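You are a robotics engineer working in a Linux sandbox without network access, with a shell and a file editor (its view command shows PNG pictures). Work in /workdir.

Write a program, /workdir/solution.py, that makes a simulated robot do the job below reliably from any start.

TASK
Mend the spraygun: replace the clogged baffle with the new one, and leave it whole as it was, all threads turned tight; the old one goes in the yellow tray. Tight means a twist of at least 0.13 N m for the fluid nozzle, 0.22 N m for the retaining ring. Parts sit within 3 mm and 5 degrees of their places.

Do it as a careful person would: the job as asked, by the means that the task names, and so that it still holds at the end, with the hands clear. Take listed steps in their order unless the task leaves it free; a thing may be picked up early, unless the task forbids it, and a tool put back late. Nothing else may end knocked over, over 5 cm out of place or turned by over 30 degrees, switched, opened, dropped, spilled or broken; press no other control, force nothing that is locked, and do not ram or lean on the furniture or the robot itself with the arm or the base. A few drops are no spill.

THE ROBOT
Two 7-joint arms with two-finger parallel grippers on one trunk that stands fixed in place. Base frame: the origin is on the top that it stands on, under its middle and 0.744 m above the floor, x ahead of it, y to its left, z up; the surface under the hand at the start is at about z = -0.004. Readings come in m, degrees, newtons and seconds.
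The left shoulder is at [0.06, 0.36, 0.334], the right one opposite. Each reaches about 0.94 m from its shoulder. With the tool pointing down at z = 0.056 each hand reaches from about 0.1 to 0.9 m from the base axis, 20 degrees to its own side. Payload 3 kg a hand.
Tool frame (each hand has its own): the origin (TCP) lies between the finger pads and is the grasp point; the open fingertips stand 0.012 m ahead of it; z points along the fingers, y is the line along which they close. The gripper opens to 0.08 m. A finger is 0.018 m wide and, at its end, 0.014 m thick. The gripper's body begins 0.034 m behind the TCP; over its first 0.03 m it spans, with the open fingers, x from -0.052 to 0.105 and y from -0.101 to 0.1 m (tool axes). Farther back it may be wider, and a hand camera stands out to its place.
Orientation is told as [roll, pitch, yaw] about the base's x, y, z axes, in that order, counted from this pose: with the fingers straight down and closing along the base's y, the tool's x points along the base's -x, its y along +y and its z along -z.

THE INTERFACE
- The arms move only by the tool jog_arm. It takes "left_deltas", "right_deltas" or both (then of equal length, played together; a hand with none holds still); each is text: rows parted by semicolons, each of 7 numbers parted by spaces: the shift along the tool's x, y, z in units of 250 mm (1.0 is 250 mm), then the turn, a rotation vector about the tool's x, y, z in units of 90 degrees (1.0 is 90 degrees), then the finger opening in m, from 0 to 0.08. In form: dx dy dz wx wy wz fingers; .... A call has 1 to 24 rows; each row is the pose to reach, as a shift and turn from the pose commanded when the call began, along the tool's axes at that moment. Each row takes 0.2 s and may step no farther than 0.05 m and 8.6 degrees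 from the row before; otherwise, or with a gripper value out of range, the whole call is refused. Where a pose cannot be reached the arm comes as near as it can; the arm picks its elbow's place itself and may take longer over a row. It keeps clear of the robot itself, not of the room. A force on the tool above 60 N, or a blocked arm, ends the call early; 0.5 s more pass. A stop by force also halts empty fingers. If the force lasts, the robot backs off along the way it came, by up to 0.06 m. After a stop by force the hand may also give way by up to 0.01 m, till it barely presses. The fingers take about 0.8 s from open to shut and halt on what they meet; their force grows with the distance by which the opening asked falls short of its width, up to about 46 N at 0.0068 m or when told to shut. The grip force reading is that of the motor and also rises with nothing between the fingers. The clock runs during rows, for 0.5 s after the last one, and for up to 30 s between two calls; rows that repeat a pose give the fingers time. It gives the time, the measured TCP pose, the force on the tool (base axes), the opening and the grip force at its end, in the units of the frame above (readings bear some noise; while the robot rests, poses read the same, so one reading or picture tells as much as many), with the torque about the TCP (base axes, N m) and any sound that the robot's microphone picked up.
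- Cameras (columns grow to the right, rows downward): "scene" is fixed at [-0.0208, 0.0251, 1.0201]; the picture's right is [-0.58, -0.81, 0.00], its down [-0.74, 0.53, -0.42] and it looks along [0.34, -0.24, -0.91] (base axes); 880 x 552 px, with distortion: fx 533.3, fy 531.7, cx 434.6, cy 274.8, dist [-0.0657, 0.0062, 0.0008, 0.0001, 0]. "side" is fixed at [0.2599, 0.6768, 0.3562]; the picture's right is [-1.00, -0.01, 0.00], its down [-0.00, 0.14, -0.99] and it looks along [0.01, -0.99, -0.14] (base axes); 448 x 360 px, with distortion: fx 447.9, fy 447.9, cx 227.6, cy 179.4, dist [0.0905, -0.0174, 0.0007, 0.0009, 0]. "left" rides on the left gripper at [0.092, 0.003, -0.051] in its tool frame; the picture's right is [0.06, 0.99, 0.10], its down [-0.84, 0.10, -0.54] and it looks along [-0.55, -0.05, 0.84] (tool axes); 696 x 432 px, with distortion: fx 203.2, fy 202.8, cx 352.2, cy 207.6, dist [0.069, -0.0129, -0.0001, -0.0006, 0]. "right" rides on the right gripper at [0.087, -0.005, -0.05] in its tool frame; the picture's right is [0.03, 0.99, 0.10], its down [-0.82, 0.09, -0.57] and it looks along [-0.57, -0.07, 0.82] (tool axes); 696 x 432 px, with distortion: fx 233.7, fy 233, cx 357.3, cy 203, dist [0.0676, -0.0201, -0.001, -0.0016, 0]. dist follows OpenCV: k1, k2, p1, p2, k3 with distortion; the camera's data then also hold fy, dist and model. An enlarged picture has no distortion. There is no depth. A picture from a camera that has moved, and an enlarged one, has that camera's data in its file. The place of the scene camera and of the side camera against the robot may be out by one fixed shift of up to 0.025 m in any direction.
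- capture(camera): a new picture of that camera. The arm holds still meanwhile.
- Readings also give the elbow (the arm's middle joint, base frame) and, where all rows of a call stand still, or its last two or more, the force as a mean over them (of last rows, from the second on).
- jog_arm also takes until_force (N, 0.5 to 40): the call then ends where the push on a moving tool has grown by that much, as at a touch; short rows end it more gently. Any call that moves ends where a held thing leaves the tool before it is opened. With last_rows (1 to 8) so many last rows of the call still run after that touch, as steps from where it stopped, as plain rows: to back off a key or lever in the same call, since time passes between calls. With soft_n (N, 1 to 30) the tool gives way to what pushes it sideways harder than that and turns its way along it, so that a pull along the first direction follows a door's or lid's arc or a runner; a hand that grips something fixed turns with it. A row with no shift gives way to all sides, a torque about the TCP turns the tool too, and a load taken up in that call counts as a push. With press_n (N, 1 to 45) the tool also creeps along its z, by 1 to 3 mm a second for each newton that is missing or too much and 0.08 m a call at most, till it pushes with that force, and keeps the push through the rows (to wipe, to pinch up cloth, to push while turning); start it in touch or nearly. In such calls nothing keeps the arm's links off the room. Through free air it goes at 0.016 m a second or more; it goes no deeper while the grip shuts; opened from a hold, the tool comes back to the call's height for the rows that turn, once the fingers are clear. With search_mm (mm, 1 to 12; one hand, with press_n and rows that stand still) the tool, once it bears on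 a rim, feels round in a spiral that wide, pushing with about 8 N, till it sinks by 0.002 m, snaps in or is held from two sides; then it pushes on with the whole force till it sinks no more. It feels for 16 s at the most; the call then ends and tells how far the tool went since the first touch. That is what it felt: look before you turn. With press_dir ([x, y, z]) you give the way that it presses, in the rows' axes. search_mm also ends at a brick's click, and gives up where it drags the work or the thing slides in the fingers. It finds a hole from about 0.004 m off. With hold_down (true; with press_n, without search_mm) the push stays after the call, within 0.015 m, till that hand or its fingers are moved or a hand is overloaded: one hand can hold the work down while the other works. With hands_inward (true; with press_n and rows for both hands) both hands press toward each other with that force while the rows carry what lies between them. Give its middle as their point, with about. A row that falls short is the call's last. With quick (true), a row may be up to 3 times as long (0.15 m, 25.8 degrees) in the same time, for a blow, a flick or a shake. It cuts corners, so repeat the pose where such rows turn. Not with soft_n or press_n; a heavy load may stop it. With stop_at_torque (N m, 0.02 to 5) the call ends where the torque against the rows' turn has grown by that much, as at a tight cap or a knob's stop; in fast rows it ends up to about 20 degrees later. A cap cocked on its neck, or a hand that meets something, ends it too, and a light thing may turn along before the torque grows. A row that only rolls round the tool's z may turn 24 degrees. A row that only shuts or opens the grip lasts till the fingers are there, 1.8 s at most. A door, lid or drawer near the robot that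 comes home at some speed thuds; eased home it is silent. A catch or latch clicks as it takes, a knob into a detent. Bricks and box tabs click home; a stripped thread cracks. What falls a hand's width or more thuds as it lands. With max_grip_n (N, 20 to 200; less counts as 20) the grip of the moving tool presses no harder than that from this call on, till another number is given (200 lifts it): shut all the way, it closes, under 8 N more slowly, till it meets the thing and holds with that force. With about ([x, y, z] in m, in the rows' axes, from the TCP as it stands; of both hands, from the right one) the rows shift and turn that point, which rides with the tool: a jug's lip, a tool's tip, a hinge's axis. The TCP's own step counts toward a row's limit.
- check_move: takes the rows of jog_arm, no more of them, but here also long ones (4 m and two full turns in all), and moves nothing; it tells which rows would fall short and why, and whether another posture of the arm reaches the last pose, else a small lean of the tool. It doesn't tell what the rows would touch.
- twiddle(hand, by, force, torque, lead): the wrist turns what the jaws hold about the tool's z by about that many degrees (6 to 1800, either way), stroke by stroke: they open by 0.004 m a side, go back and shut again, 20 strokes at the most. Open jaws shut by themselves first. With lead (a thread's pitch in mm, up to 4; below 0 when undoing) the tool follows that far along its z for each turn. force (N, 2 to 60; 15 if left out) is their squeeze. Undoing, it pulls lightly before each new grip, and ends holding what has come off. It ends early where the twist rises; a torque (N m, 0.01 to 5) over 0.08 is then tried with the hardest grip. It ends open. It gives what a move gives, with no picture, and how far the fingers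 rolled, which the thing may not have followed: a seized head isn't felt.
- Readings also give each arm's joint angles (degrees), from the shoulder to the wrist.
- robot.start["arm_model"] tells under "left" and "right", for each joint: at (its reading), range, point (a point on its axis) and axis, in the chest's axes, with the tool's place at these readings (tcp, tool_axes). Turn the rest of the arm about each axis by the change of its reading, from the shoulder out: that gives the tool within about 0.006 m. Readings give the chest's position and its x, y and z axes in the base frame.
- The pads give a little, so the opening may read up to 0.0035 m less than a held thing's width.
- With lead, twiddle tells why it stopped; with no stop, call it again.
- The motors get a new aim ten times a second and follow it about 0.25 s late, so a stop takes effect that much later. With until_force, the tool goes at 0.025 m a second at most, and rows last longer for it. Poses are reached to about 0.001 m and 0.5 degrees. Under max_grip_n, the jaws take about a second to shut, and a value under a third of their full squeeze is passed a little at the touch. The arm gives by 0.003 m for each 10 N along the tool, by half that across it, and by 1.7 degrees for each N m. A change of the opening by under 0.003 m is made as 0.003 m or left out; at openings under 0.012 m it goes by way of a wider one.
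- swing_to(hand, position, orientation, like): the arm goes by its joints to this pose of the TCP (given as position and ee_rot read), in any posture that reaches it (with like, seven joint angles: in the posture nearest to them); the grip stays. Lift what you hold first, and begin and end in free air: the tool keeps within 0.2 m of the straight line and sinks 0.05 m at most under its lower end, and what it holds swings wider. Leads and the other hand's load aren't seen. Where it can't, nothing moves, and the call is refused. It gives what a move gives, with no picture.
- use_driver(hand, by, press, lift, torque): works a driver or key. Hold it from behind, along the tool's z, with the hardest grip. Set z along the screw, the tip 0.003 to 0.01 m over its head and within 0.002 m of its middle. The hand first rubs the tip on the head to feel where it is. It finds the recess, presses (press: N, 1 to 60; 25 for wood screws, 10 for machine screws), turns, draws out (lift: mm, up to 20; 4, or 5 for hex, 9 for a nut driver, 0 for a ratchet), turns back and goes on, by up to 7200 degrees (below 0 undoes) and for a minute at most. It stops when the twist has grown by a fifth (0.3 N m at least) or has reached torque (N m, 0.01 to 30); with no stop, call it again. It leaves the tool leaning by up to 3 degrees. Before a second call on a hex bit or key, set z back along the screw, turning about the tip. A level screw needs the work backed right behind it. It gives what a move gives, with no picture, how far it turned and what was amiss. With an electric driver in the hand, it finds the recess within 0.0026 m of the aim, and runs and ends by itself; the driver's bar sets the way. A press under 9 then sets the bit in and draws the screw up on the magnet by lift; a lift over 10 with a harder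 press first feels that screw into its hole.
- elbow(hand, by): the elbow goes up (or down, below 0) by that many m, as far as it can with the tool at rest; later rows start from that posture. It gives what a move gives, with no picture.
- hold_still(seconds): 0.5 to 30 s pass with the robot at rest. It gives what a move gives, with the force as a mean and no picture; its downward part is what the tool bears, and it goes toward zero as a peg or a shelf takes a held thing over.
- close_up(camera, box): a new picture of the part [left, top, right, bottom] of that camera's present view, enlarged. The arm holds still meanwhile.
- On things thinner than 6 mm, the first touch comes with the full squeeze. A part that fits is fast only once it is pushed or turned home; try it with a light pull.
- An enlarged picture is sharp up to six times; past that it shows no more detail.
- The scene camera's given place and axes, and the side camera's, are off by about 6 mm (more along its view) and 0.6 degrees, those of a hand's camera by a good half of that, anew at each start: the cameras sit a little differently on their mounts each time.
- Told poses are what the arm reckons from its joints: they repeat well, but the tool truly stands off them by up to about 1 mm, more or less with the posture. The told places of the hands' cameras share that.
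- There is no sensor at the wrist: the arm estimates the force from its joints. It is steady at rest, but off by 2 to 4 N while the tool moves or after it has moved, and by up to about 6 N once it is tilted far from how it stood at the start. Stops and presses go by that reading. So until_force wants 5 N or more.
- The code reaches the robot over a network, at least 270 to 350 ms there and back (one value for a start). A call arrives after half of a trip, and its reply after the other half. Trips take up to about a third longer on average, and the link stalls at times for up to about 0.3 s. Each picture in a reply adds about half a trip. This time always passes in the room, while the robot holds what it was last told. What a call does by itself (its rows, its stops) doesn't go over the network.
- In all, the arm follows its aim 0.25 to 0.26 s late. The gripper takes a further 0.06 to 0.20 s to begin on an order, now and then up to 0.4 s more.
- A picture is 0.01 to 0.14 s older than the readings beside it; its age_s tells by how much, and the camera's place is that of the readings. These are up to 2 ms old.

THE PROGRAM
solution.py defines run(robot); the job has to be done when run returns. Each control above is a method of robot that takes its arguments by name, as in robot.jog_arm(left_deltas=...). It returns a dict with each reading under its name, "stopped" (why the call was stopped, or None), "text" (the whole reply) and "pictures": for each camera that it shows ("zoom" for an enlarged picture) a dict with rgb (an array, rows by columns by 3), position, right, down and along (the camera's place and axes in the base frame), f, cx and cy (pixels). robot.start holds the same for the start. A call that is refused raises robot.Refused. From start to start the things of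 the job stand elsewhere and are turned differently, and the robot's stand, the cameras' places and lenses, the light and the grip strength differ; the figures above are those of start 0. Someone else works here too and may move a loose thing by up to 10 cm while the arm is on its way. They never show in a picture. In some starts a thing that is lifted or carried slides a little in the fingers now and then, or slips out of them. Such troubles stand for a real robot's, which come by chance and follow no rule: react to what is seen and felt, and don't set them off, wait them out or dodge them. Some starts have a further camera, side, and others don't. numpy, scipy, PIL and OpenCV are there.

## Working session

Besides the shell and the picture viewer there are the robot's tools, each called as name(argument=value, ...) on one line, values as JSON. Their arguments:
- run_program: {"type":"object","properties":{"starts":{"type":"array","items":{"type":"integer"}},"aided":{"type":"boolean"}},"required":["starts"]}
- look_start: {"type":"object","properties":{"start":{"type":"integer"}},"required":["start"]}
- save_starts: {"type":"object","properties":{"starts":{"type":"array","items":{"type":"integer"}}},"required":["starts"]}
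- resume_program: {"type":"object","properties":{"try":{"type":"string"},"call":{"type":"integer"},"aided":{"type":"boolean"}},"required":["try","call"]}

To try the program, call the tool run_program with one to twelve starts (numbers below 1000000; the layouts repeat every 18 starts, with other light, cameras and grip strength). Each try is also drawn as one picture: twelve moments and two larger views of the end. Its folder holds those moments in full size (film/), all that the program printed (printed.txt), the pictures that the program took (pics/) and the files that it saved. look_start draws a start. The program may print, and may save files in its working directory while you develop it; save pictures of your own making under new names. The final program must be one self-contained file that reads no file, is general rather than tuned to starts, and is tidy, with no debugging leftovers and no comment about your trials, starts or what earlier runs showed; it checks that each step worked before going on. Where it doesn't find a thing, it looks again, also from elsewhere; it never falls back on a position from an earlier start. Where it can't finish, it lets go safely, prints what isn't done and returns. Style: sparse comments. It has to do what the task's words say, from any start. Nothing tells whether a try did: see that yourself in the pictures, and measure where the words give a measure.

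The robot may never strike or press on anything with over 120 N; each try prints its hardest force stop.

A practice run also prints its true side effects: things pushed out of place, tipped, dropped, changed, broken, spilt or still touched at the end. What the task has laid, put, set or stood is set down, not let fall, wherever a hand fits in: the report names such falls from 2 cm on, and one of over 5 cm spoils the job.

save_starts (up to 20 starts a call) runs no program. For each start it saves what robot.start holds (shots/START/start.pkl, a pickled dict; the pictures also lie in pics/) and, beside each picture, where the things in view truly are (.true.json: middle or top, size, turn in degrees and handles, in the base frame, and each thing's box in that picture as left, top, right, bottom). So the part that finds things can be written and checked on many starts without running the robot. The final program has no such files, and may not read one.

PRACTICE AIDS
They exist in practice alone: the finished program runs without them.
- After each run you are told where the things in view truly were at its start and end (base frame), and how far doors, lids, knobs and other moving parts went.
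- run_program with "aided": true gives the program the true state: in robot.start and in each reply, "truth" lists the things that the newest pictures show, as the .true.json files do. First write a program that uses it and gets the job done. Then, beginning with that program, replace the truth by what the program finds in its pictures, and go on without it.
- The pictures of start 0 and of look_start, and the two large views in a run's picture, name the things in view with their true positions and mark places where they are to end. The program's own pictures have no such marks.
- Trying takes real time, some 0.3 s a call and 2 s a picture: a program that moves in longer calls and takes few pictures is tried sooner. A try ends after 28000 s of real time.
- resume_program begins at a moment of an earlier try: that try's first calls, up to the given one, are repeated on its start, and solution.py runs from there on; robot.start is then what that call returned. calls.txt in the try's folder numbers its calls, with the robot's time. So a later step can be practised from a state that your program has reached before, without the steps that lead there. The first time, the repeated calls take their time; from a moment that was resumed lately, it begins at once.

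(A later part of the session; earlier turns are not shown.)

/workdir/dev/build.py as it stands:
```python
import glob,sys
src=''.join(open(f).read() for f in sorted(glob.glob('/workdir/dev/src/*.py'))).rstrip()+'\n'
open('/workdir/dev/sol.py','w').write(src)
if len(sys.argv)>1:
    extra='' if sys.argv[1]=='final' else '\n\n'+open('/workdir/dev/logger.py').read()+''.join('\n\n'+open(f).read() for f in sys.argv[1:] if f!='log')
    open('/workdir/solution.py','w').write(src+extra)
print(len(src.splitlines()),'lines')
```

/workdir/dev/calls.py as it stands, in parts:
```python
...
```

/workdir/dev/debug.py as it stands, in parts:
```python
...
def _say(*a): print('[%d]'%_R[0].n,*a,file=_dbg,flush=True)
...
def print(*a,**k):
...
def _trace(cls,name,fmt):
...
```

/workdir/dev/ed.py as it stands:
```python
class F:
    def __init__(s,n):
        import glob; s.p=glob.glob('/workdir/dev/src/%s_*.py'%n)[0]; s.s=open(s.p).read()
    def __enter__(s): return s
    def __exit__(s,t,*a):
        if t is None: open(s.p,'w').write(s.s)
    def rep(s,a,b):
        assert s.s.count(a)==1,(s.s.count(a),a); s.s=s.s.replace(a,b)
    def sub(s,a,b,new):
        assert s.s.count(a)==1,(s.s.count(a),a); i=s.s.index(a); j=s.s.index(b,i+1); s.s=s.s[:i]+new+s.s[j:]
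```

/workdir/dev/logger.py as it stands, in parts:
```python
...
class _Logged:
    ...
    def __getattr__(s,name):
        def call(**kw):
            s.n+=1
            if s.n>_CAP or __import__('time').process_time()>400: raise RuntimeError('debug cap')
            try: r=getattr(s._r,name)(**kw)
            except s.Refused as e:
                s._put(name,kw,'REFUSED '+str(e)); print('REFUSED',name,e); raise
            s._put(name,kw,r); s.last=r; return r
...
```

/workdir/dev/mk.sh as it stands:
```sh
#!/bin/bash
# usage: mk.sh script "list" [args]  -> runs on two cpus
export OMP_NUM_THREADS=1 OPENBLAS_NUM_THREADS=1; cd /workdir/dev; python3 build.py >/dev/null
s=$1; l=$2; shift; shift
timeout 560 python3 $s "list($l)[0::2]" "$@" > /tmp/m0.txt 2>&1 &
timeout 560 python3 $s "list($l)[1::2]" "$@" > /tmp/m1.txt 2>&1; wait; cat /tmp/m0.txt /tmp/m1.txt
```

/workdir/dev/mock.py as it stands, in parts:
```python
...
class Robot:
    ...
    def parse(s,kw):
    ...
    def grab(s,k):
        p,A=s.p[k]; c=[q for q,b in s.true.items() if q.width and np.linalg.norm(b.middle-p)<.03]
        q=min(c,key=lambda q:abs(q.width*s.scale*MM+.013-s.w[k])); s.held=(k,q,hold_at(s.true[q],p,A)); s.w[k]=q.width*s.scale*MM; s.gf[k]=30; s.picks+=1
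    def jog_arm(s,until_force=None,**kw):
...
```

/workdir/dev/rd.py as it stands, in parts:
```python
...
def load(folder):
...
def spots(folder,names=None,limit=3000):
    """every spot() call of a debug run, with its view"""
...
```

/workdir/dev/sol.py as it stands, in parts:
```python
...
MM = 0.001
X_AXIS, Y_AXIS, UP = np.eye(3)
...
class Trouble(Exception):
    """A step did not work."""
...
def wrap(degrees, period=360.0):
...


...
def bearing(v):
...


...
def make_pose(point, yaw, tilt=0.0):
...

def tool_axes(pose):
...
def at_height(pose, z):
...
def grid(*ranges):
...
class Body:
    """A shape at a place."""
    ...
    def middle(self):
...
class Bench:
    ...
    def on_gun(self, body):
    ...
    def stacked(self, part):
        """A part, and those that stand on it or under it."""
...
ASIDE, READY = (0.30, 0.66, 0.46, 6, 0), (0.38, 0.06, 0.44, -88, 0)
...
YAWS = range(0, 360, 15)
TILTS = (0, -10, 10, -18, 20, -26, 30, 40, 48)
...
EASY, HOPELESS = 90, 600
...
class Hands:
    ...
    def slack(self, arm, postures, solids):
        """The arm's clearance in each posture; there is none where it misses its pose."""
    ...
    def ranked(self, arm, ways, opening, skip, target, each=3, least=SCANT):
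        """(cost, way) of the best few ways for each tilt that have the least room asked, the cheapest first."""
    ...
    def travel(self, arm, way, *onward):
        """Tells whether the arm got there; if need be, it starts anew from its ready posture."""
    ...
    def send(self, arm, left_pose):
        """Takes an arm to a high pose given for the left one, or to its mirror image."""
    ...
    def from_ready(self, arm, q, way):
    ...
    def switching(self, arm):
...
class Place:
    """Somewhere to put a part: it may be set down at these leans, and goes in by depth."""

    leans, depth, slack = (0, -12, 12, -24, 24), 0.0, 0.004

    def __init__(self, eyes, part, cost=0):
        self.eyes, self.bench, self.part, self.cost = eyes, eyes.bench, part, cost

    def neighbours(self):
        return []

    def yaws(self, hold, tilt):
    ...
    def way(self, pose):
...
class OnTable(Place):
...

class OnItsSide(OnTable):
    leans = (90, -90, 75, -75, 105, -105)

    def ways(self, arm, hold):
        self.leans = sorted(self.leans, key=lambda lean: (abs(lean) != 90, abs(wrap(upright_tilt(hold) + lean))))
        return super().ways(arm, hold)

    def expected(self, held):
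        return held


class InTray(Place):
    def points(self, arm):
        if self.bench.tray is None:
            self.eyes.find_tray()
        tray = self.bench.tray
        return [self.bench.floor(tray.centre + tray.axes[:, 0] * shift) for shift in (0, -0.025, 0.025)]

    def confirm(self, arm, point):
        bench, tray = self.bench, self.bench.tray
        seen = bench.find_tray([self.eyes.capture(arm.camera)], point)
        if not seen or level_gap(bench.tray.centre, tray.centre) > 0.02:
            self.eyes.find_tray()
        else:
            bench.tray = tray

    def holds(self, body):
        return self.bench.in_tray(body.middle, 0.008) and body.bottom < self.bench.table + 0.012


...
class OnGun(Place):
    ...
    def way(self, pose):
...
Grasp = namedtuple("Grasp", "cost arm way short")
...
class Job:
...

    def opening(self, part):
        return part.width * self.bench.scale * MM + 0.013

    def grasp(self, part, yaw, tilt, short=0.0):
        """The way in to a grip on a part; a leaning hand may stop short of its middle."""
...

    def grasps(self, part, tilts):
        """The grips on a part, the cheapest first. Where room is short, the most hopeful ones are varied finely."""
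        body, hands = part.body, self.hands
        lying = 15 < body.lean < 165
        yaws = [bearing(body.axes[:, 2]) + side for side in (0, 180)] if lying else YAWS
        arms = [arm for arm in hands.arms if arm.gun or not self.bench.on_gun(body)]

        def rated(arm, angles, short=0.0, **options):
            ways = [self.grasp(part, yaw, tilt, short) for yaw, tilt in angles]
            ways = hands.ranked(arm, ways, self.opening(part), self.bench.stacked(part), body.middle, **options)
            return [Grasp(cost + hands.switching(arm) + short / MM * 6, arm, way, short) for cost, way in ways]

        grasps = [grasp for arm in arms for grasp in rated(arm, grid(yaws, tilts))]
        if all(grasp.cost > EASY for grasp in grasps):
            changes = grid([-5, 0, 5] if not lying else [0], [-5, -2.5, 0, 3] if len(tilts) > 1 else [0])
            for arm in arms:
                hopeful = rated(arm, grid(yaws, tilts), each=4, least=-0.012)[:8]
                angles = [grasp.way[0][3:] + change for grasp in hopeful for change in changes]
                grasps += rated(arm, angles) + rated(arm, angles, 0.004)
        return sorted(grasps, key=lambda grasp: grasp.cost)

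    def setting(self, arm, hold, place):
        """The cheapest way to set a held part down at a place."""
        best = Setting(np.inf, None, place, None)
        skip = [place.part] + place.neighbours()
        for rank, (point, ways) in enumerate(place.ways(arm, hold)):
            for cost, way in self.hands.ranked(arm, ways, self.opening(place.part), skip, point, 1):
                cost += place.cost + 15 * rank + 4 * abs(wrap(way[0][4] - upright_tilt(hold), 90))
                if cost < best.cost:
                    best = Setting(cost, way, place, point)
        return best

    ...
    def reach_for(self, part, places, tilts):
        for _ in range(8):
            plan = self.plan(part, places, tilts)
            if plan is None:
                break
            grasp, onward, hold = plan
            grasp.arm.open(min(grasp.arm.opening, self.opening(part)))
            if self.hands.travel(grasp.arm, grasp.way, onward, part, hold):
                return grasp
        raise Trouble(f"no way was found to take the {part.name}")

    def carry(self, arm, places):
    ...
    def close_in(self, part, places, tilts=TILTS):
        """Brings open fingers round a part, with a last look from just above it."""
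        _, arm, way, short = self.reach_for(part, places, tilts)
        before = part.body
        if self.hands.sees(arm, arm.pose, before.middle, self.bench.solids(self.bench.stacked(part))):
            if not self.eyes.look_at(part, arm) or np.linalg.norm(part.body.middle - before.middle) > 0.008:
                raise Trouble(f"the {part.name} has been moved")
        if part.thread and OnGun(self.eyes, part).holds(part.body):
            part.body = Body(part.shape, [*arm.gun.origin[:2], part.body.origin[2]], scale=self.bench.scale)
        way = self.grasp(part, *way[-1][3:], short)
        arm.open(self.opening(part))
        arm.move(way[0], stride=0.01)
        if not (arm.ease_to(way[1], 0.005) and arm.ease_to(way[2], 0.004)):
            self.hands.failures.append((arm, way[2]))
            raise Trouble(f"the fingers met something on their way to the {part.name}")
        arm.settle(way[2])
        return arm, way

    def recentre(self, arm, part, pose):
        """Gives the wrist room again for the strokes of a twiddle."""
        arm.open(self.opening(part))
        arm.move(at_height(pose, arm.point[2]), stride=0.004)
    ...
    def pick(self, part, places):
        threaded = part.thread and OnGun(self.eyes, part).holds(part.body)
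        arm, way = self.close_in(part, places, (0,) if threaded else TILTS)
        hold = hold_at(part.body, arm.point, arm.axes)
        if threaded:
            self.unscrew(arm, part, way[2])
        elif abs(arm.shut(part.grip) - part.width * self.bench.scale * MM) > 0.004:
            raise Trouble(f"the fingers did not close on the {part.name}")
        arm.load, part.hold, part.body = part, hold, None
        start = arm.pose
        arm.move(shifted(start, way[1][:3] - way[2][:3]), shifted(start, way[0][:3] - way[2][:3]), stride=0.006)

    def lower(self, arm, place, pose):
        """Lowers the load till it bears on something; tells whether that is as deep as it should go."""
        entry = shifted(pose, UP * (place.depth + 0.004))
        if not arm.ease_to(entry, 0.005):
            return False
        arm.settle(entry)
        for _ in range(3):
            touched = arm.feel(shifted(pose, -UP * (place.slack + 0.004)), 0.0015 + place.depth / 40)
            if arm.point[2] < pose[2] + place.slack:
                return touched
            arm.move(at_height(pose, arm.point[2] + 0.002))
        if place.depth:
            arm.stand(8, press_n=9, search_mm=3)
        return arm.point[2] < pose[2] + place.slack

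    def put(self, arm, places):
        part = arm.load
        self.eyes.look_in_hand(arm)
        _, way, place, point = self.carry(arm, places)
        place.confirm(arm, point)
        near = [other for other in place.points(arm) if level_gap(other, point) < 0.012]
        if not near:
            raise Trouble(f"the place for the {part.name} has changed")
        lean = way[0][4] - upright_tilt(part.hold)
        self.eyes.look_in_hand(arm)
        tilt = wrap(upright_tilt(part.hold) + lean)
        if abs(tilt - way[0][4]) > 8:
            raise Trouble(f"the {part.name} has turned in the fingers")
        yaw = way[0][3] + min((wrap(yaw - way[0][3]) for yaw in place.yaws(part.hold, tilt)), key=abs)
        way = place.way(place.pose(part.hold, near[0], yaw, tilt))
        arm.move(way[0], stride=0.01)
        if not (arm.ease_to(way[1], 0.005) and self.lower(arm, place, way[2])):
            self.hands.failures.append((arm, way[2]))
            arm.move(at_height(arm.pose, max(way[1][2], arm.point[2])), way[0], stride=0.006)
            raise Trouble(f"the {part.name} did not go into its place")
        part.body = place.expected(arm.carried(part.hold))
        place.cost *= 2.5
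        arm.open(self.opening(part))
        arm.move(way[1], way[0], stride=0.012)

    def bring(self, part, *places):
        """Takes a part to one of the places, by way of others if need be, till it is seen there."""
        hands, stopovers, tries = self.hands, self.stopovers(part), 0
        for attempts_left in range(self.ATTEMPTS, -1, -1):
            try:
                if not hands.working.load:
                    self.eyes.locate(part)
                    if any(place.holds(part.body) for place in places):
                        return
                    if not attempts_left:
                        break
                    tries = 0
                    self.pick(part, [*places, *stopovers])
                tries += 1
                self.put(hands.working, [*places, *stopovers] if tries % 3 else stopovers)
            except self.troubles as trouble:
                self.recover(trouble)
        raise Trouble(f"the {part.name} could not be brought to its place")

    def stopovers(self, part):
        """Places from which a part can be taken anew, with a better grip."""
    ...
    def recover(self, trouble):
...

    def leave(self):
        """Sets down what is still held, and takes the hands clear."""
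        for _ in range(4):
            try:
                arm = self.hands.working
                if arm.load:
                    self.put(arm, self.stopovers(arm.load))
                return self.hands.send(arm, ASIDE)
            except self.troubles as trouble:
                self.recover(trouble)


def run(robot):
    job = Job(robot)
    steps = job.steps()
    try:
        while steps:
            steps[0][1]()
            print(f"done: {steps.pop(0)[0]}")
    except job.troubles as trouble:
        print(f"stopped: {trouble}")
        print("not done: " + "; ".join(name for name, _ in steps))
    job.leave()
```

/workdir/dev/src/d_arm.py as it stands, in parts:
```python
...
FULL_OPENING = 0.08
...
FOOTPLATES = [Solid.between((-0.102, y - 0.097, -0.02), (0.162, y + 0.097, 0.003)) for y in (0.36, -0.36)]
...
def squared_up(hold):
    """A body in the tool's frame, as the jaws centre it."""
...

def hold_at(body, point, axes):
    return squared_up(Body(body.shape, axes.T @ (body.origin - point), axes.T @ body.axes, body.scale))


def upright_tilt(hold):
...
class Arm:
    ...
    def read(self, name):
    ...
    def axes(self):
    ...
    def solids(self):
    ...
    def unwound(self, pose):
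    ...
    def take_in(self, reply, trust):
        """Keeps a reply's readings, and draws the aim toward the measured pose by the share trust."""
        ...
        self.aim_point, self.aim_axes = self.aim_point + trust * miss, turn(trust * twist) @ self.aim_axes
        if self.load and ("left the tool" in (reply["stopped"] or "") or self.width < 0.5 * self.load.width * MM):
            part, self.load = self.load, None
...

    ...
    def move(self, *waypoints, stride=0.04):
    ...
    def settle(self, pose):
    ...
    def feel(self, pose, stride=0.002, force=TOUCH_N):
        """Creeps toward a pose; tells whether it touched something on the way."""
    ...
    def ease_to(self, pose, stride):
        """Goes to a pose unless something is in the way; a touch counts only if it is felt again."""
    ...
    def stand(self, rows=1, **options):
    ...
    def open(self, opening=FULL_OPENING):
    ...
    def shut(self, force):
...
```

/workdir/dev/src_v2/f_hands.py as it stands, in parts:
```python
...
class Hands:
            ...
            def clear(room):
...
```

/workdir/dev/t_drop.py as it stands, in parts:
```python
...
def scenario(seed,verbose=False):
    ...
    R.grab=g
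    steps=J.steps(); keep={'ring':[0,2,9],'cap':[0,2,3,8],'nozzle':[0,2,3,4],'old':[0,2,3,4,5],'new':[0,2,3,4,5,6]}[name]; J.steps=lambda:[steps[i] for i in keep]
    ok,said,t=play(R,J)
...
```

```bash
cd /workdir; for r in 025_start39 026_start12 030_start0 030_start15; do echo == $r; grep -B3 -A1 "slipped" runs/$r/debug.txt | cut -c1-190; done; ls runs | wc -l; ls runs | cut -c1-3 | uniq -c | tail -12
```

```text
== 025_start39
[107] sight_on_gun cap sup 0.65 o [257.7  16.  148.7] d [-0.  -0.   0.3] lean 0.4 yaw 87.4 s 1.014 rng 0.14 n 20 t 0.6
[111] shut left w 24.3 31.0 [257.3  15.9 166.8]
[113] look_in_hand cap sup 0.62 o [-3.5 -0.1 19.1] d [-0.5 -0.1  1. ] lean 10.1 yaw -13.2 s 1.014 rng 0.10 n 21 t 0.6
[115] ## the air cap slipped out of the fingers; trying again
[120] sight_loose cap sup 0.00 o [359.9  48.   13.3] d [-5.3 -1.  14.2] lean 95.0 yaw -3.2 s 1.014 rng 0.20 n 96 t 1.3
== 026_start12
[117] carry OnTable 6 [ 267.4 -293.    16.  -120.    -9.9]
[119] look_in_hand cap sup 0.62 o [ 2.5 -0.2 19.4] d [-0.4 -0.5  0.5] lean -10.1 yaw -70.1 s 1.068 rng 0.10 n 21 t 0.5
[119] look_in_hand => o [ 2.8 -0.2 19.1] lean -9.9
[121] ## the air cap slipped out of the fingers; trying again
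[124] sight_loose cap sup 0.67 o [ 265.1 -304.    -2.8] d [ -3.7 -12.7   0.4] lean 0.2 yaw 132.8 s 1.068 rng 0.17 n 96 t 1.3
--
[225] shut left w 25.5 22.8 [217.   40.4  12.9]
[227] look_in_hand baffle sup 0.67 o [-2.4 -0.2 16.7] d [ 0.4 -0.2  1. ] lean 11.6 yaw -129.5 s 1.068 rng 0.11 n 21 t 0.2
[227] look_in_hand => o [-2.9 -0.2 17.1] lean 11.8
[229] ## the clogged baffle slipped out of the fingers; trying again
[232] can_follow left [270.   39.7  73.3  15.    0. ] 4 row 5: joint 2, 7 at its end (1 is at the shoulder); short by 0.001 m and 25.0 d
== 030_start0
[137] twiddle left {'by': -1800, 'force': 60, 'lead': -1.0} (910.0, 'it has come off its thread and is still held') [299.3  25.4 169. ] w 16.4
[139] look_in_hand nozzle sup 0.51 o [-1.1 -0.4 26.2] d [-0.8 -0.4  1.6] lean -0.4 yaw 76.1 s 1.010 rng 0.11 n 21 t 0.3
[139] look_in_hand => o [-0.3 -0.3 25.5] lean 0.2
[141] ## the fluid nozzle slipped out of the fingers; trying again
[146] sight_loose nozzle sup 0.13 o [360.5  85.3   6.5] d [38.8 -0.7 -0. ] lean 94.9 yaw 30.0 s 1.010 rng 0.21 n 24 t 0.3
== 030_start15
[77] sight_on_gun ring sup 0.62 o [167.3  14.3 139.3] d [ 0.1  0.1 -0.1] lean 0.5 yaw 94.6 s 1.110 rng 0.17 n 9 t 0.5
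[82] twiddle left {'by': -1800, 'force': 60, 'lead': -1.25} (911.0, '') [167.   14.2 167. ] w 63.7
[83] twiddle left {'by': -1800, 'force': 60, 'lead': -1.25} (180.0, 'it has come off its thread and is still held') [167.4  13.9 172.6] w 41.8
[84] ## the retaining ring slipped out of the fingers; trying again
[87] sight_on_gun ring sup 0.65 o [167.4  14.  143.5] d [ 0.2 -0.3  4.1] lean 0.1 yaw 92.5 s 1.110 rng 0.19 n 9 t 0.4
68
      1 019
      9 020
      8 021
      1 022
      1 023
      3 024
      1 025
     12 026
      3 027
      1 028
      1 029
     12 030
```

```bash
cd /workdir; sed -i "s/'nozzle':\[0,2,3,4\]/'nozzle':[0,2,3,4,5,6,7]/" dev/t_drop.py; time dev/mk.sh t_drop.py "[4,26,10,14]" v | cut -c1-420
```

```text
4 4 ring 180 [array([-78.,  53.])] OK cpu 8  rin:l(14,48)>OnItsSide(-74,-26) rin:l(-75,-18)>OnItsSide(-89,-17) rin:l(-90,-10)>OnItsSide(-104,-9) rin:l(-105,10)>OnGun(-135,-80) rin:l(-119,0) []
10 10 ring 180 [array([-49.,  38.])] FAIL cpu 21  ['no way was found to take the retaining ring;']
26 8 cap 95 [array([ -63., -165.])] FAIL cpu 7  cap:l*(-210,-26)>OnItsSide(-104,-31) cap:l(-105,-26)>OnItsSide(-105,-31) cap:l(-105,-26)>OnItsSide(-104,-31) cap:l(-104,-26)>OnItsSide(-105,-31) cap:l(-105,-26)>OnItsSide(-104,-31) cap:l(-105,-26)>On ['stopped: the air cap could not be brought to']
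14 14 ring 180 [array([  16., -155.])] FAIL cpu 12  ['no way was found to take the retaining ring;']
real	0m30.239s
user	0m46.891s
sys	0m2.498s
```

```bash
cd /workdir/dev; cat > /tmp/t1.py <<'E'
import sys; sys.path.insert(0,'/workdir/dev')
import t_drop; from t_drop import *
o=Job.plan; k=[0]
def plan(self,part,places,tilts):
    if part.body.lean>50:
        k[0]+=1
        if k[0]==2:
            print(part.body.origin,part.body.lean,bearing(part.body.axes[:,2]))
            for g in self.grasps(part,tilts):
                hold=hold_at(part.body,g.way[-1][:3],tool_axes(g.way[-1]))
                print(g.arm.side,round(g.cost),g.way[-1],round(upright_tilt(hold)),[(type(p).__name__,np.round(self.setting(g.arm,hold,p).cost)) for p in places])
            sys.exit()
    return o(self,part,places,tilts)
Job.plan=plan
scenario(26)
E
python3 /tmp/t1.py | sed 's/np.float64//g' | cut -c1-200
```

```text
[0.183 0.021 0.007] 95.0 -105.0
left 60 [   0.179    0.007    0.009 -105.     -26.   ] -121 [('OnGun', (inf)), ('OnTable', (inf)), ('OnGun', (inf)), ('OnItsSide', (1555.0))]
right 89 [ 0.179  0.008  0.009 75.    30.   ] 125 [('OnGun', (inf)), ('OnTable', (inf)), ('OnGun', (inf)), ('OnItsSide', (1575.0))]
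left 96 [   0.179    0.007    0.009 -105.     -18.   ] -113 [('OnGun', (inf)), ('OnTable', (inf)), ('OnGun', (inf)), ('OnItsSide', (1529.0))]
left 98 [   0.18     0.008    0.009 -285.      40.   ] 135 [('OnGun', (inf)), ('OnTable', (inf)), ('OnGun', (inf)), ('OnItsSide', (1617.0))]
right 107 [  0.179   0.007   0.009 255.    -26.   ] -121 [('OnGun', (inf)), ('OnTable', (inf)), ('OnGun', (inf)), ('OnItsSide', (1549.0))]
right 116 [ 0.18   0.008  0.009 75.    40.   ] 135 [('OnGun', (inf)), ('OnTable', (inf)), ('OnGun', (inf)), ('OnItsSide', (1603.0))]
right 125 [ 0.179  0.007  0.009 75.    20.   ] 115 [('OnGun', (inf)), ('OnTable', (inf)), ('OnGun', (inf)), ('OnItsSide', (1531.0))]
right 143 [  0.179   0.007   0.009 255.    -18.   ] -113 [('OnGun', (inf)), ('OnTable', (inf)), ('OnGun', (inf)), ('OnItsSide', (1527.0))]
right 158 [ 0.18   0.008  0.009 75.    48.   ] 143 [('OnGun', (inf)), ('OnTable', (inf)), ('OnGun', (inf)), ('OnItsSide', (1634.0))]
left 192 [   0.18     0.008    0.009 -285.      48.   ] 143 [('OnGun', (inf)), ('OnTable', (inf)), ('OnGun', (inf)), ('OnItsSide', (1647.0))]
```

```bash
cd /workdir/dev && cp -r src src_v4 && python3 - <<'E'
from ed import F
with F('d') as f:
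    f.rep("self.width < 0.5 * self.load.width * MM","self.width < 0.3 * self.load.width * MM")
    f.rep('''def hold_at(body, point, axes):
    return squared_up(Body(body.shape, axes.T @ (body.origin - point), axes.T @ body.axes, body.scale))
''','''def in_frame(body, point, axes):
    return Body(body.shape, axes.T @ (body.origin - point), axes.T @ body.axes, body.scale)


def hold_at(body, point, axes):
    return squared_up(in_frame(body, point, axes))
''')
with F('g') as f:
    f.rep("leans, depth, slack = (0, -12, 12, -24, 24), 0.0, 0.004","leans, depth, slack = (0, -12, 12, -24, 24, -34, 34), 0.0, 0.004")
    f.sub("class OnItsSide(OnTable):","class InTray(Place):",'''class Lying(OnTable):
    def __init__(self, eyes, part, leans, cost=0):
        super().__init__(eyes, part, cost)
        self.leans = leans

    def pose(self, hold, point, yaw, tilt):
        held = in_frame(hold, 0, tool_axes(make_pose(point, yaw, tilt)).T)
        return make_pose(point - [*held.middle[:2], held.bottom], yaw, tilt)

    def expected(self, held):
        return held


class OnItsSide(Lying):
    """The part lies with its top toward a side from which a leaning hand can take it, to stand it up."""

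    def __init__(self, eyes, part, cost):
        super().__init__(eyes, part, (90, -90, 75, -75, 105, -105), cost)

    def open_sides(self, arm, point):
        ways = [self.way(make_pose(point + UP * 0.014, yaw, tilt)) for yaw in YAWS for tilt in (min(TILTS), max(TILTS))]
        ways = self.eyes.hands.ranked(arm, ways, FULL_OPENING / 2, [self.part], point, 4)
        return np.array([bearing(-tool_axes(way[0])[:, 2]) for _, way in ways])

    def ways(self, arm, hold):
        self.leans = sorted(self.leans, key=lambda lean: (abs(lean) != 90, abs(wrap(upright_tilt(hold) + lean))))
        for point, ways in super().ways(arm, hold):
            sides = self.open_sides(arm, point)
            yield point, [way for way in ways
                          if np.any(np.abs(wrap(sides - bearing(tool_axes(way[0]) @ hold.axes[:, 2]))) < 8)]


''')
    f.rep("""                cost += place.cost + 15 * rank + 4 * abs(wrap(way[0][4] - upright_tilt(hold), 90))
""","""                tilt = way[0][4]
                cost += place.cost + 15 * rank + 4 * abs(wrap(tilt - upright_tilt(hold), 90)) + 12 * max(0, abs(tilt) - 50)
""")
    f.rep("arm.stand(8, press_n=9, search_mm=3)","arm.stand(8, press_n=9, search_mm=3, press_dir=(-UP @ arm.axes).round(3).tolist())")
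    f.rep("""        arm.open(self.opening(part))
        arm.move(way[0], stride=0.01)
        if not (arm.ease_to(way[1], 0.005) and arm.ease_to(way[2], 0.004)):
            self.hands.failures.append((arm, way[2]))
            raise Trouble(f"the fingers met something on their way to the {part.name}")
        arm.settle(way[2])
        return arm, way
""","""        arm.open(self.opening(part))
        self.descend(arm, way)
        return arm, way

    def descend(self, arm, way):
        arm.move(way[0], stride=0.01)
        if not (arm.ease_to(way[1], 0.005) and arm.ease_to(way[2], 0.004)):
            self.hands.failures.append((arm, way[2]))
            raise Trouble("the fingers met something on their way down")
        arm.settle(way[2])
""")
    f.rep("""        arm.load, part.hold, part.body = part, hold, None
        start = arm.pose
""","""        self.lift(arm, part, hold, way)

    def lift(self, arm, part, hold, way):
        arm.load, part.hold, part.body = part, hold, None
        start = arm.pose
""")
    f.rep("""        way = place.way(place.pose(part.hold, near[0], yaw, tilt))
        arm.move(way[0], stride=0.01)
""","""        self.set_down(arm, place, place.way(place.pose(part.hold, near[0], yaw, tilt)))

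    def set_down(self, arm, place, way):
        part = arm.load
        arm.move(way[0], stride=0.01)
""")
    f.rep("""        arm.open(self.opening(part))
        arm.move(way[1], way[0], stride=0.012)
""","""        arm.open(arm.width + 0.013)
        arm.move(way[1], way[0], stride=0.012)

    def fetch(self, part):
        \"\"\"Moves a part that no proper grip reaches into the open: by any grip, and lying as it does.\"\"\"
        hands, body = self.hands, part.body
        opening = 2 * body.reach + 0.006
        ways = [self.grasp(part, *angles) for angles in grid(YAWS, TILTS)]
        grasps = [Grasp(cost, arm, way, 0) for arm in hands.arms
                  for cost, way in hands.ranked(arm, ways, opening, [part], body.middle)]
        for _, arm, way, _ in sorted(grasps, key=lambda grasp: grasp.cost)[:8]:
            arm.open(opening)
            if hands.travel(arm, way):
                self.descend(arm, way)
                arm.shut(part.grip)
                self.lift(arm, part, in_frame(body, arm.point, arm.axes), way)
                setting = self.carry(arm, [Lying(self.eyes, part, [way[0][4] - upright_tilt(part.hold)])])
                return self.set_down(arm, setting.place, setting.way)
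        raise Trouble(f"no hand gets at the {part.name}")
""")
    f.rep("""                    tries = 0
                    self.pick(part, [*places, *stopovers])
""","""                    if part.body.lean > 15 and not self.plan(part, [*places, *stopovers], TILTS):
                        self.fetch(part)
                        continue
                    tries = 0
                    self.pick(part, [*places, *stopovers])
""")
    f.sub("    def leave(self):","def run(robot):",'''    def leave(self):
        """Sets down what is still held, at worst straight under the hand, and takes the hands clear."""
        for attempt in range(5):
            try:
                arm = self.hands.working
                if arm.load and attempt < 2:
                    self.put(arm, self.stopovers(arm.load))
                elif arm.load:
                    start = arm.pose
                    arm.feel(at_height(start, self.bench.table), 0.005)
                    arm.open(arm.width + 0.013)
                    arm.move(start, stride=0.012)
                return self.hands.send(arm, ASIDE)
            except self.troubles as trouble:
                self.recover(trouble)


''')
E
python3 - <<'E'
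import re
s=open('/workdir/dev/mock.py').read()
s=s.replace("q=min(c,key=lambda q:abs(q.width*s.scale*MM+.013-s.w[k])); s.held=(k,q,hold_at(s.true[q],p,A))","q=min(c,key=lambda q:abs(q.width*s.scale*MM+.013-s.w[k])); s.held=(k,q,in_frame(s.true[q],p,A))")
open('/workdir/dev/mock.py','w').write(s)
E
cd ..; time dev/mk.sh t_drop.py "[4,26,10,14,58,40]" v | cut -c1-420
```

```text
4 4 ring 180 [array([-78.,  53.])] FAIL cpu 23 >Lying(-180,-18)>Lying(-104,0)>Lying(-105,0)>Lying(-105,0)>Lying(-104,0)>Lying(-105,0) ['stopped: the retaining ring could not be bro']
10 10 ring 180 [array([-49.,  38.])] FAIL cpu 30  ['no hand gets at the retaining ring; trying a']
58 4 old 0 [array([ 95., -73.])] FAIL cpu 19  ['no way was found to take the clogged baffle;']
26 8 cap 95 [array([ -63., -165.])] OK cpu 13  cap:l*(-210,-26)>OnItsSide(-104,-31) cap:l(-105,48)>OnGun(-225,-47) []
14 14 ring 180 [array([  16., -155.])] FAIL cpu 14  ['no hand gets at the retaining ring; trying a']
40 4 nozzle 133 [array([ -6., -74.])] OK cpu 20  clo:r(104,10)>InTray(60,10) new:r(45,10)>OnGun(104,10)>Lying(-104,-10) noz:l(-165,20)>OnItsSide(-14,-22) noz:l(-15,40)>OnGun(-119,-54) noz:l(-120,0) []
real	1m12.958s
user	1m54.685s
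sys	0m6.302s
```

```bash
cd /workdir/dev && python3 - <<'E'
from ed import F
with F('g') as f:
    f.sub("        super().__init__(eyes, part, (90, -90","class InTray(Place):",'''        super().__init__(eyes, part, (90, -90, 75, -75, 105, -105), cost)
        self.open_sides = lru_cache(self.open_sides)

    def open_sides(self, *point):
        hands = self.eyes.hands
        ways = [self.way(make_pose(point + UP * 0.014, *angles)) for angles in grid(YAWS, [min(TILTS), max(TILTS)])]
        return np.array([bearing(-tool_axes(way[0])[:, 2]) for arm in hands.arms
                         for _, way in hands.ranked(arm, ways, FULL_OPENING / 2, [self.part], point, len(ways))])

    def ways(self, arm, hold):
        self.leans = sorted(self.leans, key=lambda lean: (abs(lean) != 90, abs(wrap(upright_tilt(hold) + lean))))
        for point, ways in super().ways(arm, hold):
            tops = [bearing(tool_axes(way[0]) @ hold.axes[:, 2]) for way in ways]
            yield point, [way for way, top in zip(ways, tops) if np.any(np.abs(wrap(self.open_sides(*point) - top)) < 8)]


''')
with F('a') as f:
    f.rep("from itertools import islice\n","from functools import lru_cache\nfrom itertools import islice\n")
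E
python3 build.py; cat > /tmp/t2.py <<'E'
import sys; sys.path.insert(0,'/workdir/dev')
import t_drop; from t_drop import *
class Stop(Exception): pass
def rec(self,tr):
    B,H=self.bench,self.hands; part=[p for p in B.parts if p.name in str(tr)][0]
    print(tr,part.body.middle,'gun',B.gun.origin,round(B.gun.yaw),'easel',B.easel[1].centre)
    for arm in H.arms:
        out=[]
        for a in grid(YAWS,TILTS):
            way=self.grasp(part,*a); way=[make_pose(p[:3],*arm.unwound(way[-1])[3:]) for p in way]; S=B.solids([part])
            room=H.room(arm,way,self.opening(part),S).min()
            if room>-.012: P=H.from_ready(arm,H.ready[arm],way); out.append((min(room,H.slack(arm,P,S).min()),room,H.slack(arm,P,S).min(),max(p.miss for p in P),*way[-1][3:]))
        for o in sorted(out)[::-1][:2]: print('  ',arm.side,np.array(o))
    raise Stop
Job.recover=rec
for s in eval(sys.argv[1]):
    try: scenario(s,True)
    except Stop: pass
E
python3 /tmp/t2.py "[4,10,14,58]" | cut -c1-250
```

```text
2172 lines
the retaining ring slipped out of the fingers [ 0.192 -0.081  0.147] gun [ 0.192 -0.081  0.136] -50 easel [0.524 0.105 0.089]
   left [   0.016    0.016    0.069    0.    -165.       0.   ]
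   left [   0.016    0.016    0.068    0.    -255.       0.   ]
   right [  0.016   0.016   0.058   0.    105.      0.   ]
   right [  0.016   0.016   0.047   0.    195.      0.   ]
the retaining ring slipped out of the fingers [ 0.078 -0.092  0.145] gun [ 0.078 -0.092  0.134] 85 easel [-0.249  0.15   0.089]
   left [  0.015   0.015   0.076   0.    -15.     48.   ]
   left [ 0.015  0.015  0.081  0.    -0.    48.   ]
   right [  0.016   0.016   0.017   0.    105.      0.   ]
   right [  0.016   0.016   0.017   0.    195.      0.   ]
the retaining ring slipped out of the fingers [0.256 0.022 0.16 ] gun [0.256 0.022 0.149] -89 easel [ 0.58  -0.031  0.087]
   left [   0.013    0.013    0.079    0.    -255.       0.   ]
   left [   0.013    0.013    0.079    0.    -165.       0.   ]
   right [  0.013   0.013   0.079   0.    105.      0.   ]
   right [  0.013   0.013   0.079   0.    195.      0.   ]
the fingers did not close on the clogged baffle [ 0.192 -0.081  0.141] gun [ 0.192 -0.081  0.136] -50 easel [0.524 0.105 0.089]
   left [  0.016   0.016   0.096   0.    -60.     10.   ]
   left [   0.016    0.016    0.094    0.    -240.     -10.   ]
   right [  0.016   0.016   0.052   0.    -60.     10.   ]
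   right [  0.016   0.016   0.051   0.    -60.    -10.   ]
```

```bash
cd /workdir/dev && sed -i "s/^def rec(self,tr):/_o=Job.recover\ndef rec(self,tr):\n    if not str(tr).startswith('no '): return _o(self,tr)/" /tmp/t2.py && python3 /tmp/t2.py "[4,10,14,58]" | cut -c1-250
```

```text
4 4 ring 180 [array([-78.,  53.])] FAIL cpu 14 >Lying(-180,-18)>Lying(-104,0)>Lying(-105,0)>Lying(-105,0)>Lying(-104,0)>Lying(-105,0) ['stopped: the retaining ring could not be bro']
no hand gets at the retaining ring [ 0.034 -0.139  0.004] gun [ 0.078 -0.092  0.134] 85 easel [-0.249  0.15   0.089]
   left [  -0.008   -0.008   -0.007    0.    -285.     -18.   ]
   left [  -0.011   -0.004   -0.011    0.    -300.     -18.   ]
   right [ -0.004  -0.004  -0.002   0.    195.     48.   ]
   right [ -0.006  -0.006  -0.004   0.004 165.     10.   ]
no hand gets at the retaining ring [0.081 0.001 0.006] gun [0.256 0.022 0.149] -89 easel [ 0.58  -0.031  0.087]
   left [ 0.001  0.001  0.006  0.    30.    40.   ]
   left [ -0.001  -0.001   0.002   0.    -15.     40.   ]
   right [ 0.001  0.001  0.005  0.    30.    40.   ]
   right [ -0.001  -0.001   0.003   0.    -15.     40.   ]
no way was found to take the clogged baffle [ 0.198 -0.208 -0.005] gun [ 0.192 -0.081  0.136] -50 easel [0.524 0.105 0.089]
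   left [   0.       0.       0.017    0.    -285.       0.   ]
   left [-0.002 -0.002  0.017  0.    30.     0.   ]
   right [-0.004 -0.004  0.011  0.    60.    10.   ]
   right [-0.005 -0.005  0.01   0.    30.    10.   ]
```

```bash
cd /workdir/dev && sed -i 's/scenario(26)/scenario(4)/; s/k\[0\]==2/k[0]==3/; s/            sys.exit()/            print([(q,places[-1].open_sides(*q)) for q in places[-1].points(self.hands.arms[0])]); sys.exit()/' /tmp/t1.py && python3 /tmp/t1.py | sed 's/np.float64//g' | cut -c1-250 | tail -14
```

```text
left 59 [  0.26    0.02    0.011 -75.    -18.   ] 162 [('OnGun', (inf)), ('OnTable', (inf)), ('OnGun', (inf)), ('OnItsSide', (inf))]
left 59 [ 0.261  0.02   0.011 45.    30.   ] -150 [('OnGun', (inf)), ('OnTable', (inf)), ('OnGun', (inf)), ('OnItsSide', (inf))]
right 70 [  0.261   0.019   0.011 180.    -18.   ] 162 [('OnGun', (inf)), ('OnTable', (inf)), ('OnGun', (inf)), ('OnItsSide', (inf))]
right 81 [ 0.26   0.02   0.011 75.    30.   ] -150 [('OnGun', (inf)), ('OnTable', (inf)), ('OnGun', (inf)), ('OnItsSide', (inf))]
right 81 [ 0.261  0.02   0.011 60.    30.   ] -150 [('OnGun', (inf)), ('OnTable', (inf)), ('OnGun', (inf)), ('OnItsSide', (inf))]
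right 82 [ 0.261  0.02   0.011 45.    30.   ] -150 [('OnGun', (inf)), ('OnTable', (inf)), ('OnGun', (inf)), ('OnItsSide', (inf))]
right 90 [  0.261   0.019   0.011 165.    -10.   ] 170 [('OnGun', (inf)), ('OnTable', (inf)), ('OnGun', (inf)), ('OnItsSide', (inf))]
right 95 [  0.26    0.02    0.011 270.    -18.   ] 162 [('OnGun', (inf)), ('OnTable', (inf)), ('OnGun', (inf)), ('OnItsSide', (inf))]
right 101 [  0.261   0.019   0.011 165.    -18.   ] 162 [('OnGun', (inf)), ('OnTable', (inf)), ('OnGun', (inf)), ('OnItsSide', (inf))]
left 109 [  0.26    0.02    0.011 -75.    -26.   ] 154 [('OnGun', (inf)), ('OnTable', (inf)), ('OnGun', (inf)), ('OnItsSide', (inf))]
left 120 [   0.261    0.019    0.011 -195.     -26.   ] 154 [('OnGun', (inf)), ('OnTable', (inf)), ('OnGun', (inf)), ('OnItsSide', (inf))]
right 152 [  0.261   0.019   0.011 165.    -26.   ] 154 [('OnGun', (inf)), ('OnTable', (inf)), ('OnGun', (inf)), ('OnItsSide', (inf))]
right 163 [  0.26    0.02    0.011 285.    -26.   ] 154 [('OnGun', (inf)), ('OnTable', (inf)), ('OnGun', (inf)), ('OnItsSide', (inf))]
[(array([ 0.26 ,  0.019, -0.01 ]), array([], dtype=float64)), (array([ 0.34 , -0.061, -0.01 ]), array([-45., -45.]))]
```

```bash
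cd /workdir/dev && python3 - <<'E'
from ed import F
with F('g') as f:
    f.rep("""class OnTable(Place):
    def points""","""class OnTable(Place):
    room, choices = 0.13, 2

    def points""")
    f.rep("((tall, 0.05, 0.13), (bench.solids([self.part]) + FOOTPLATES, 0.005, 0.075)):","((tall, 0.05, self.room), (bench.solids([self.part]) + FOOTPLATES, 0.005, 0.075)):")
    f.rep("""        first = spots[cost.argmin()]
        return [first, spots[(cost + (np.linalg.norm(spots - first, axis=1) < 0.05)).argmin()]]
""","""        for _ in range(self.choices):
            best = spots[cost.argmin()]
            cost += np.linalg.norm(spots - best, axis=1) < 0.4 * self.room
            yield best
""")
    f.rep("""class Lying(OnTable):
""","""class Lying(OnTable):
    room, choices = 0.2, 4

""")
E
cd ..; time dev/mk.sh t_drop.py "range(0,36)" | cut -c1-330
```

```text
0 0 ring 90 [array([-23., -31.])] FAIL cpu 9  ['no hand gets at the retaining ring; trying a']
.4 4 ring 180 [array([-78.,  53.])] OK cpu 16  rin:l(29,40)>OnItsSide(-30,-35) rin:r(-30,48)>OnGun(150,-41) rin:r(45,0) []
..10 10 ring 180 [array([-49.,  38.])] FAIL cpu 25  ['no hand gets at the retaining ring; trying a']
.14 14 ring 180 [array([  16., -155.])] FAIL cpu 13  ['no hand gets at the retaining ring; trying a']
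......28 10 cap 135 [array([-68.,  -5.])] FAIL cpu 8  ['no hand gets at the air cap; trying again']
.......9 9 ring 180 [array([-68.,  37.])] OK cpu 16  rin:r(15,48)>OnItsSide(105,-26) rin:l(105,48)>OnGun(-150,-42) rin:r(120,0) []
.13 13 ring 180 [array([-52.,  48.])] OK cpu 17  rin:l(14,43)>OnItsSide(-59,-31) rin:r(-60,48)>OnGun(150,-41) rin:r(120,0) []
15 15 ring 90 [array([-41.,  32.])] OK cpu 11  rin:r*(59,51)>OnItsSide(195,36) rin:l(15,40)>OnGun(-135,-50) rin:l(-119,0) []
17 17 ring 180 [array([106., -79.])] OK cpu 35  rin:r(15,-26)>OnItsSide(15,48) rin:r(195,20)>OnTable(75,-35) rin:r(120,0)>OnGun(105,0) rin:r(105,0) []
19 1 cap 95 [array([16., 56.])] OK cpu 11 >Lying(30,-26) cap:l(0,30)>OnTable(-105,-30) cap:l(-104,-10)>OnGun(-185,-9) []
21 3 cap 95 [array([103.,  93.])] OK cpu 8  cap:r(135,0)>OnItsSide(120,-5) cap:l(-59,-26)>OnTable(-60,35) cap:l(-74,0)>OnGun(-62,0) []
23 5 cap 95 [array([128.,  19.])] FAIL cpu 7  ['no hand gets at the air cap; trying again']
25 7 cap 0 [array([-50.,   5.])] FAIL cpu 16  ['no way was found to take the air cap; trying']
.29 11 cap 0 [array([-18.,  36.])] FAIL cpu 16  ['no way was found to take the air cap; trying']
31 13 cap 135 [array([-16.,  32.])] FAIL cpu 8  ['no hand gets at the air cap; trying again']
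33 15 cap 95 [array([-35., -28.])] FAIL cpu 8  ['no hand gets at the air cap; trying again']
.
real	3m37.554s
user	5m57.034s
sys	0m13.712s
```

```bash
cd /workdir/dev && python3 - <<'E'
from ed import F
with F('g') as f:
    f.sub("    def grasps(self, part, tilts):","    def setting(",'''    def grasps(self, part, tilts, anyhow=False):
        """The grips on a part, the cheapest first. Where room is short, the most hopeful ones are varied finely."""
        body, hands = part.body, self.hands
        aligned = 15 < body.lean < 165 and not anyhow
        yaws = [bearing(body.axes[:, 2]) + side for side in (0, 180)] if aligned else YAWS
        arms = [arm for arm in hands.arms if arm.gun or not self.bench.on_gun(body)]

        def rated(arm, angles, short=0.0, **options):
            ways = [self.grasp(part, yaw, tilt, short) for yaw, tilt in angles]
            ways = hands.ranked(arm, ways, self.opening(part, anyhow), self.bench.stacked(part), body.middle, **options)
            return [Grasp(cost + hands.switching(arm) + short / MM * 6, arm, way, short) for cost, way in ways]

        grasps = [grasp for arm in arms for grasp in rated(arm, grid(yaws, tilts))]
        if all(grasp.cost > EASY for grasp in grasps):
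            changes = grid([0] if aligned else [-5, 0, 5], [-7, -5, -2.5, 0, 3, 6] if len(tilts) > 1 else [0])
            for arm in arms:
                hopeful = rated(arm, grid(yaws, tilts), each=4, least=-0.018 if anyhow else -0.012)[:8]
                angles = [grasp.way[0][3:] + change for grasp in hopeful for change in changes]
                grasps += [grasp for short in (0, 0.004, 0.008)[:2 + anyhow] for grasp in rated(arm, angles, short)]
        return sorted(grasps, key=lambda grasp: grasp.cost)

''')
    f.rep('''    def opening(self, part):
        return part.width * self.bench.scale * MM + 0.013
''','''    def opening(self, part, anyhow=False):
        return 2 * part.body.reach + 0.006 if anyhow else part.width * self.bench.scale * MM + 0.013
''')
    f.sub("        hands, body = self.hands, part.body\n        opening = 2","    def bring(",'''        for _, arm, way, _ in self.grasps(part, TILTS, anyhow=True)[:8]:
            arm.open(self.opening(part, anyhow=True))
            if self.hands.travel(arm, way):
                self.descend(arm, way)
                arm.shut(part.grip)
                self.lift(arm, part, in_frame(part.body, arm.point, arm.axes), way)
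                setting = self.carry(arm, [Lying(self.eyes, part, [way[0][4] - upright_tilt(part.hold)])])
                return self.set_down(arm, setting.place, setting.way)

''')
    f.rep("""                    if part.body.lean > 15 and not self.plan(part, [*places, *stopovers], TILTS):
                        self.fetch(part)
                        continue
""","")
    f.rep("""        raise Trouble(f"no way was found to take the {part.name}")
""","""        if not self.bench.on_gun(part.body):
            self.fetch(part)
        raise Trouble(f"no good grip was found on the {part.name}")
""")
E
cd ..; time dev/mk.sh t_drop.py "[0,10,14,28,23,25,29,31,33,58]" v | cut -c1-330
```

```text
0 0 ring 90 [array([-23., -31.])] OK cpu 11 >Lying(-59,-31) rin:l(-45,48)>OnGun(-105,-41) rin:l(-104,0) ['no good grip was found on the retaining ring']
14 14 ring 180 [array([  16., -155.])] FAIL cpu 31  ['no good grip was found on the retaining ring']
23 5 cap 95 [array([128.,  19.])] OK cpu 10 >Lying(-75,17) cap:l(75,48)>OnGun(-42,-46) ['no good grip was found on the air cap; tryin']
29 11 cap 0 [array([-18.,  36.])] FAIL cpu 41  ['no good grip was found on the air cap; tryin']
33 15 cap 95 [array([-35., -28.])] FAIL cpu 27  ['no good grip was found on the air cap; tryin']
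10 10 ring 180 [array([-49.,  38.])] FAIL cpu 52  ['no good grip was found on the retaining ring']
28 10 cap 135 [array([-68.,  -5.])] OK cpu 20 >Lying(-105,7) cap:l(-75,-18)>OnItsSide(-105,27) cap:l(-105,-26)>OnTable(-45,44) cap:r(210,-18)>OnGun(205,-18) ['no good grip was found on the air cap; tryin']
25 7 cap 0 [array([-50.,   5.])] FAIL cpu 39  ['no good grip was found on the air cap; tryin']
31 13 cap 135 [array([-16.,  32.])] FAIL cpu 8  ['no way was found to set the air cap down; tr']
58 4 old 0 [array([ 95., -73.])] FAIL cpu 40  ['no good grip was found on the clogged baffle']
real	2m40.571s
user	4m14.215s
sys	0m25.456s
```

```bash
cd /workdir; python3 dev/calls.py 025_39 111 115; echo; python3 dev/calls.py 026_12 112 121; echo; python3 dev/calls.py 026_12 225 229; echo;  python3 dev/calls.py 030_0 137 141; echo; python3 dev/calls.py 030_15 83 84
```

```text
111 jog_ l 257.3 15.9 166.8 | -0 10 -105 w24.3 g31 F0,-4,-0 
112 jog_ l 256.3 13.5 232.0 | -0 10 -105 w24.3 g31 F1,-3,-3 
115 jog_ l 365.2 48.9 221.9 | 0 10 -165 w10.2 g0 F0,-4,0 stopped in row 10 (lef

112 jog_ l 135.7 -24.9 173.2 | 0 -10 -120 w25.3 g32 F0,0,-1 
113 jog_ l 136.9 -22.4 237.5 | 0 -10 -120 w25.3 g32 F-0,0,-1 
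116 jog_ l 286.7 -287.6 222.5 | -0 -12 -129 w25.3 g32 F-2,2,-2 
117 jog_ l 271.7 -285.2 81.7 | 0 -10 -120 w25.3 g32 F-0,1,-1 
120 jog_ l 272.3 -285.9 81.2 | -0 -10 -120 w25.3 g32 F0,-0,-1 
121 jog_ l 269.3 -291.0 47.4 | -0 -10 -120 w9.2 g0 F-0,1,-1 stopped in row 7 (left

225 jog_ l 217.0 40.4 12.9 | 0 10 -150 w25.5 g23 F-0,1,-0 
226 jog_ l 209.7 36.1 78.1 | 0 10 -150 w25.5 g23 F-1,-1,-1 
229 jog_ l 270.2 39.5 165.8 | 0 8 -167 w9.4 g0 F0,-1,-1 stopped in row 5 (left

137 twid l 299.3 25.4 169.0 | 0 -0 86 w16.4 g46 F0,-0,-0 it has come off its th
138 jog_ l 299.7 25.4 234.8 | 0 -0 86 w16.4 g46 F0,1,-1 
141 jog_ l 335.9 86.2 234.5 | -0 -0 28 w0.0 g15 F-1,-1,0 stopped in row 9 (left

83 twid l 167.4 13.9 172.6 | 0 0 71 w41.8 g39 F1,1,0 it has come off its th
84 jog_ l 166.8 14.0 211.8 | -0 0 70 w16.3 g0 F0,0,2 stopped in row 7 (left
```

```bash
cd /workdir; cat > dev/drop.py <<'E'
_CAP=1100
_rng=[None]; _due=[None]; _drops=[0]; _lift=Job.lift
def _lift2(self,arm,part,hold,way):
    if _rng[0] is None: _rng[0]=np.random.default_rng(int(abs(_R[0].start['left_position'][1])*1e5+abs(_R[0].start['pictures']['scene']['position'][1])*1e5)+_SALT)
    _due[0]=_rng[0].uniform(0.04,0.36) if _drops[0]<3 and _rng[0].random()<_PROB.get(part.name,0.3) else None
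    return _lift(self,arm,part,hold,way)
Job.lift=_lift2
_SALT=0; _PROB={'fluid nozzle':0.5}
def _jog(s,**kw):
    call=_Logged.__getattr__(s,'jog_arm'); k='left' if 'left_deltas' in kw else 'right'
    R=np.array([[float(v) for v in r.split()] for r in kw[k+'_deltas'].split(';')])
    if R[-1,6]>0: _due[0]=None
    if _due[0] is not None:
        d=np.cumsum(np.linalg.norm(np.diff(np.vstack([[0,0,0],R[:,:3]]),axis=0),axis=1))*.25
        if d[-1]<_due[0]: _due[0]-=d[-1]
        else:
            j=int(np.argmax(d>=_due[0])); R=R[:j+3].copy(); R=np.vstack([R]+[R[-1]]*(j+3-len(R))); R[j:,6]=s.last[k+'_grip_width']+.006 if k+'_grip_width' in s.last else .055
            _due[0]=None; _drops[0]+=1
            r=call(**{k+'_deltas':'; '.join(' '.join('%.6f'%v for v in x) for x in R)}); _say('INJECTED DROP',np.array(r[k+'_position'])*1000)
            r=call(**{k+'_deltas':'0 0 0 0 0 0 0'}); r=dict(r); r['stopped']='the held thing left the tool'; return r
    return call(**kw)
_Logged.jog_arm=_jog
E
sed -i "s/process_time()>400/process_time()>600/" dev/logger.py
cat >> dev/debug.py <<'E'
_trace(Job,'fetch',lambda s,a,k,r:(a[0].name,))
E
dev/mk.sh mock.py "[0,5]" | cut -c1-100; python3 dev/build.py dev/debug.py dev/drop.py; python3 -c "import ast;ast.parse(open('solution.py').read())"
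```

```text
0 OK calls 180 38 fails 0 cpu 9  rin:l(-104,0)>OnTable(-60,0) cap:l(-104,0)>OnTable(-120,0) noz:l(-1
5 OK calls 231 49 fails 0 cpu 24  rin:r(90,0)>OnTable(104,0) cap:r(90,0)>OnTable(120,0) new:r*(-5,-2
2171 lines
```

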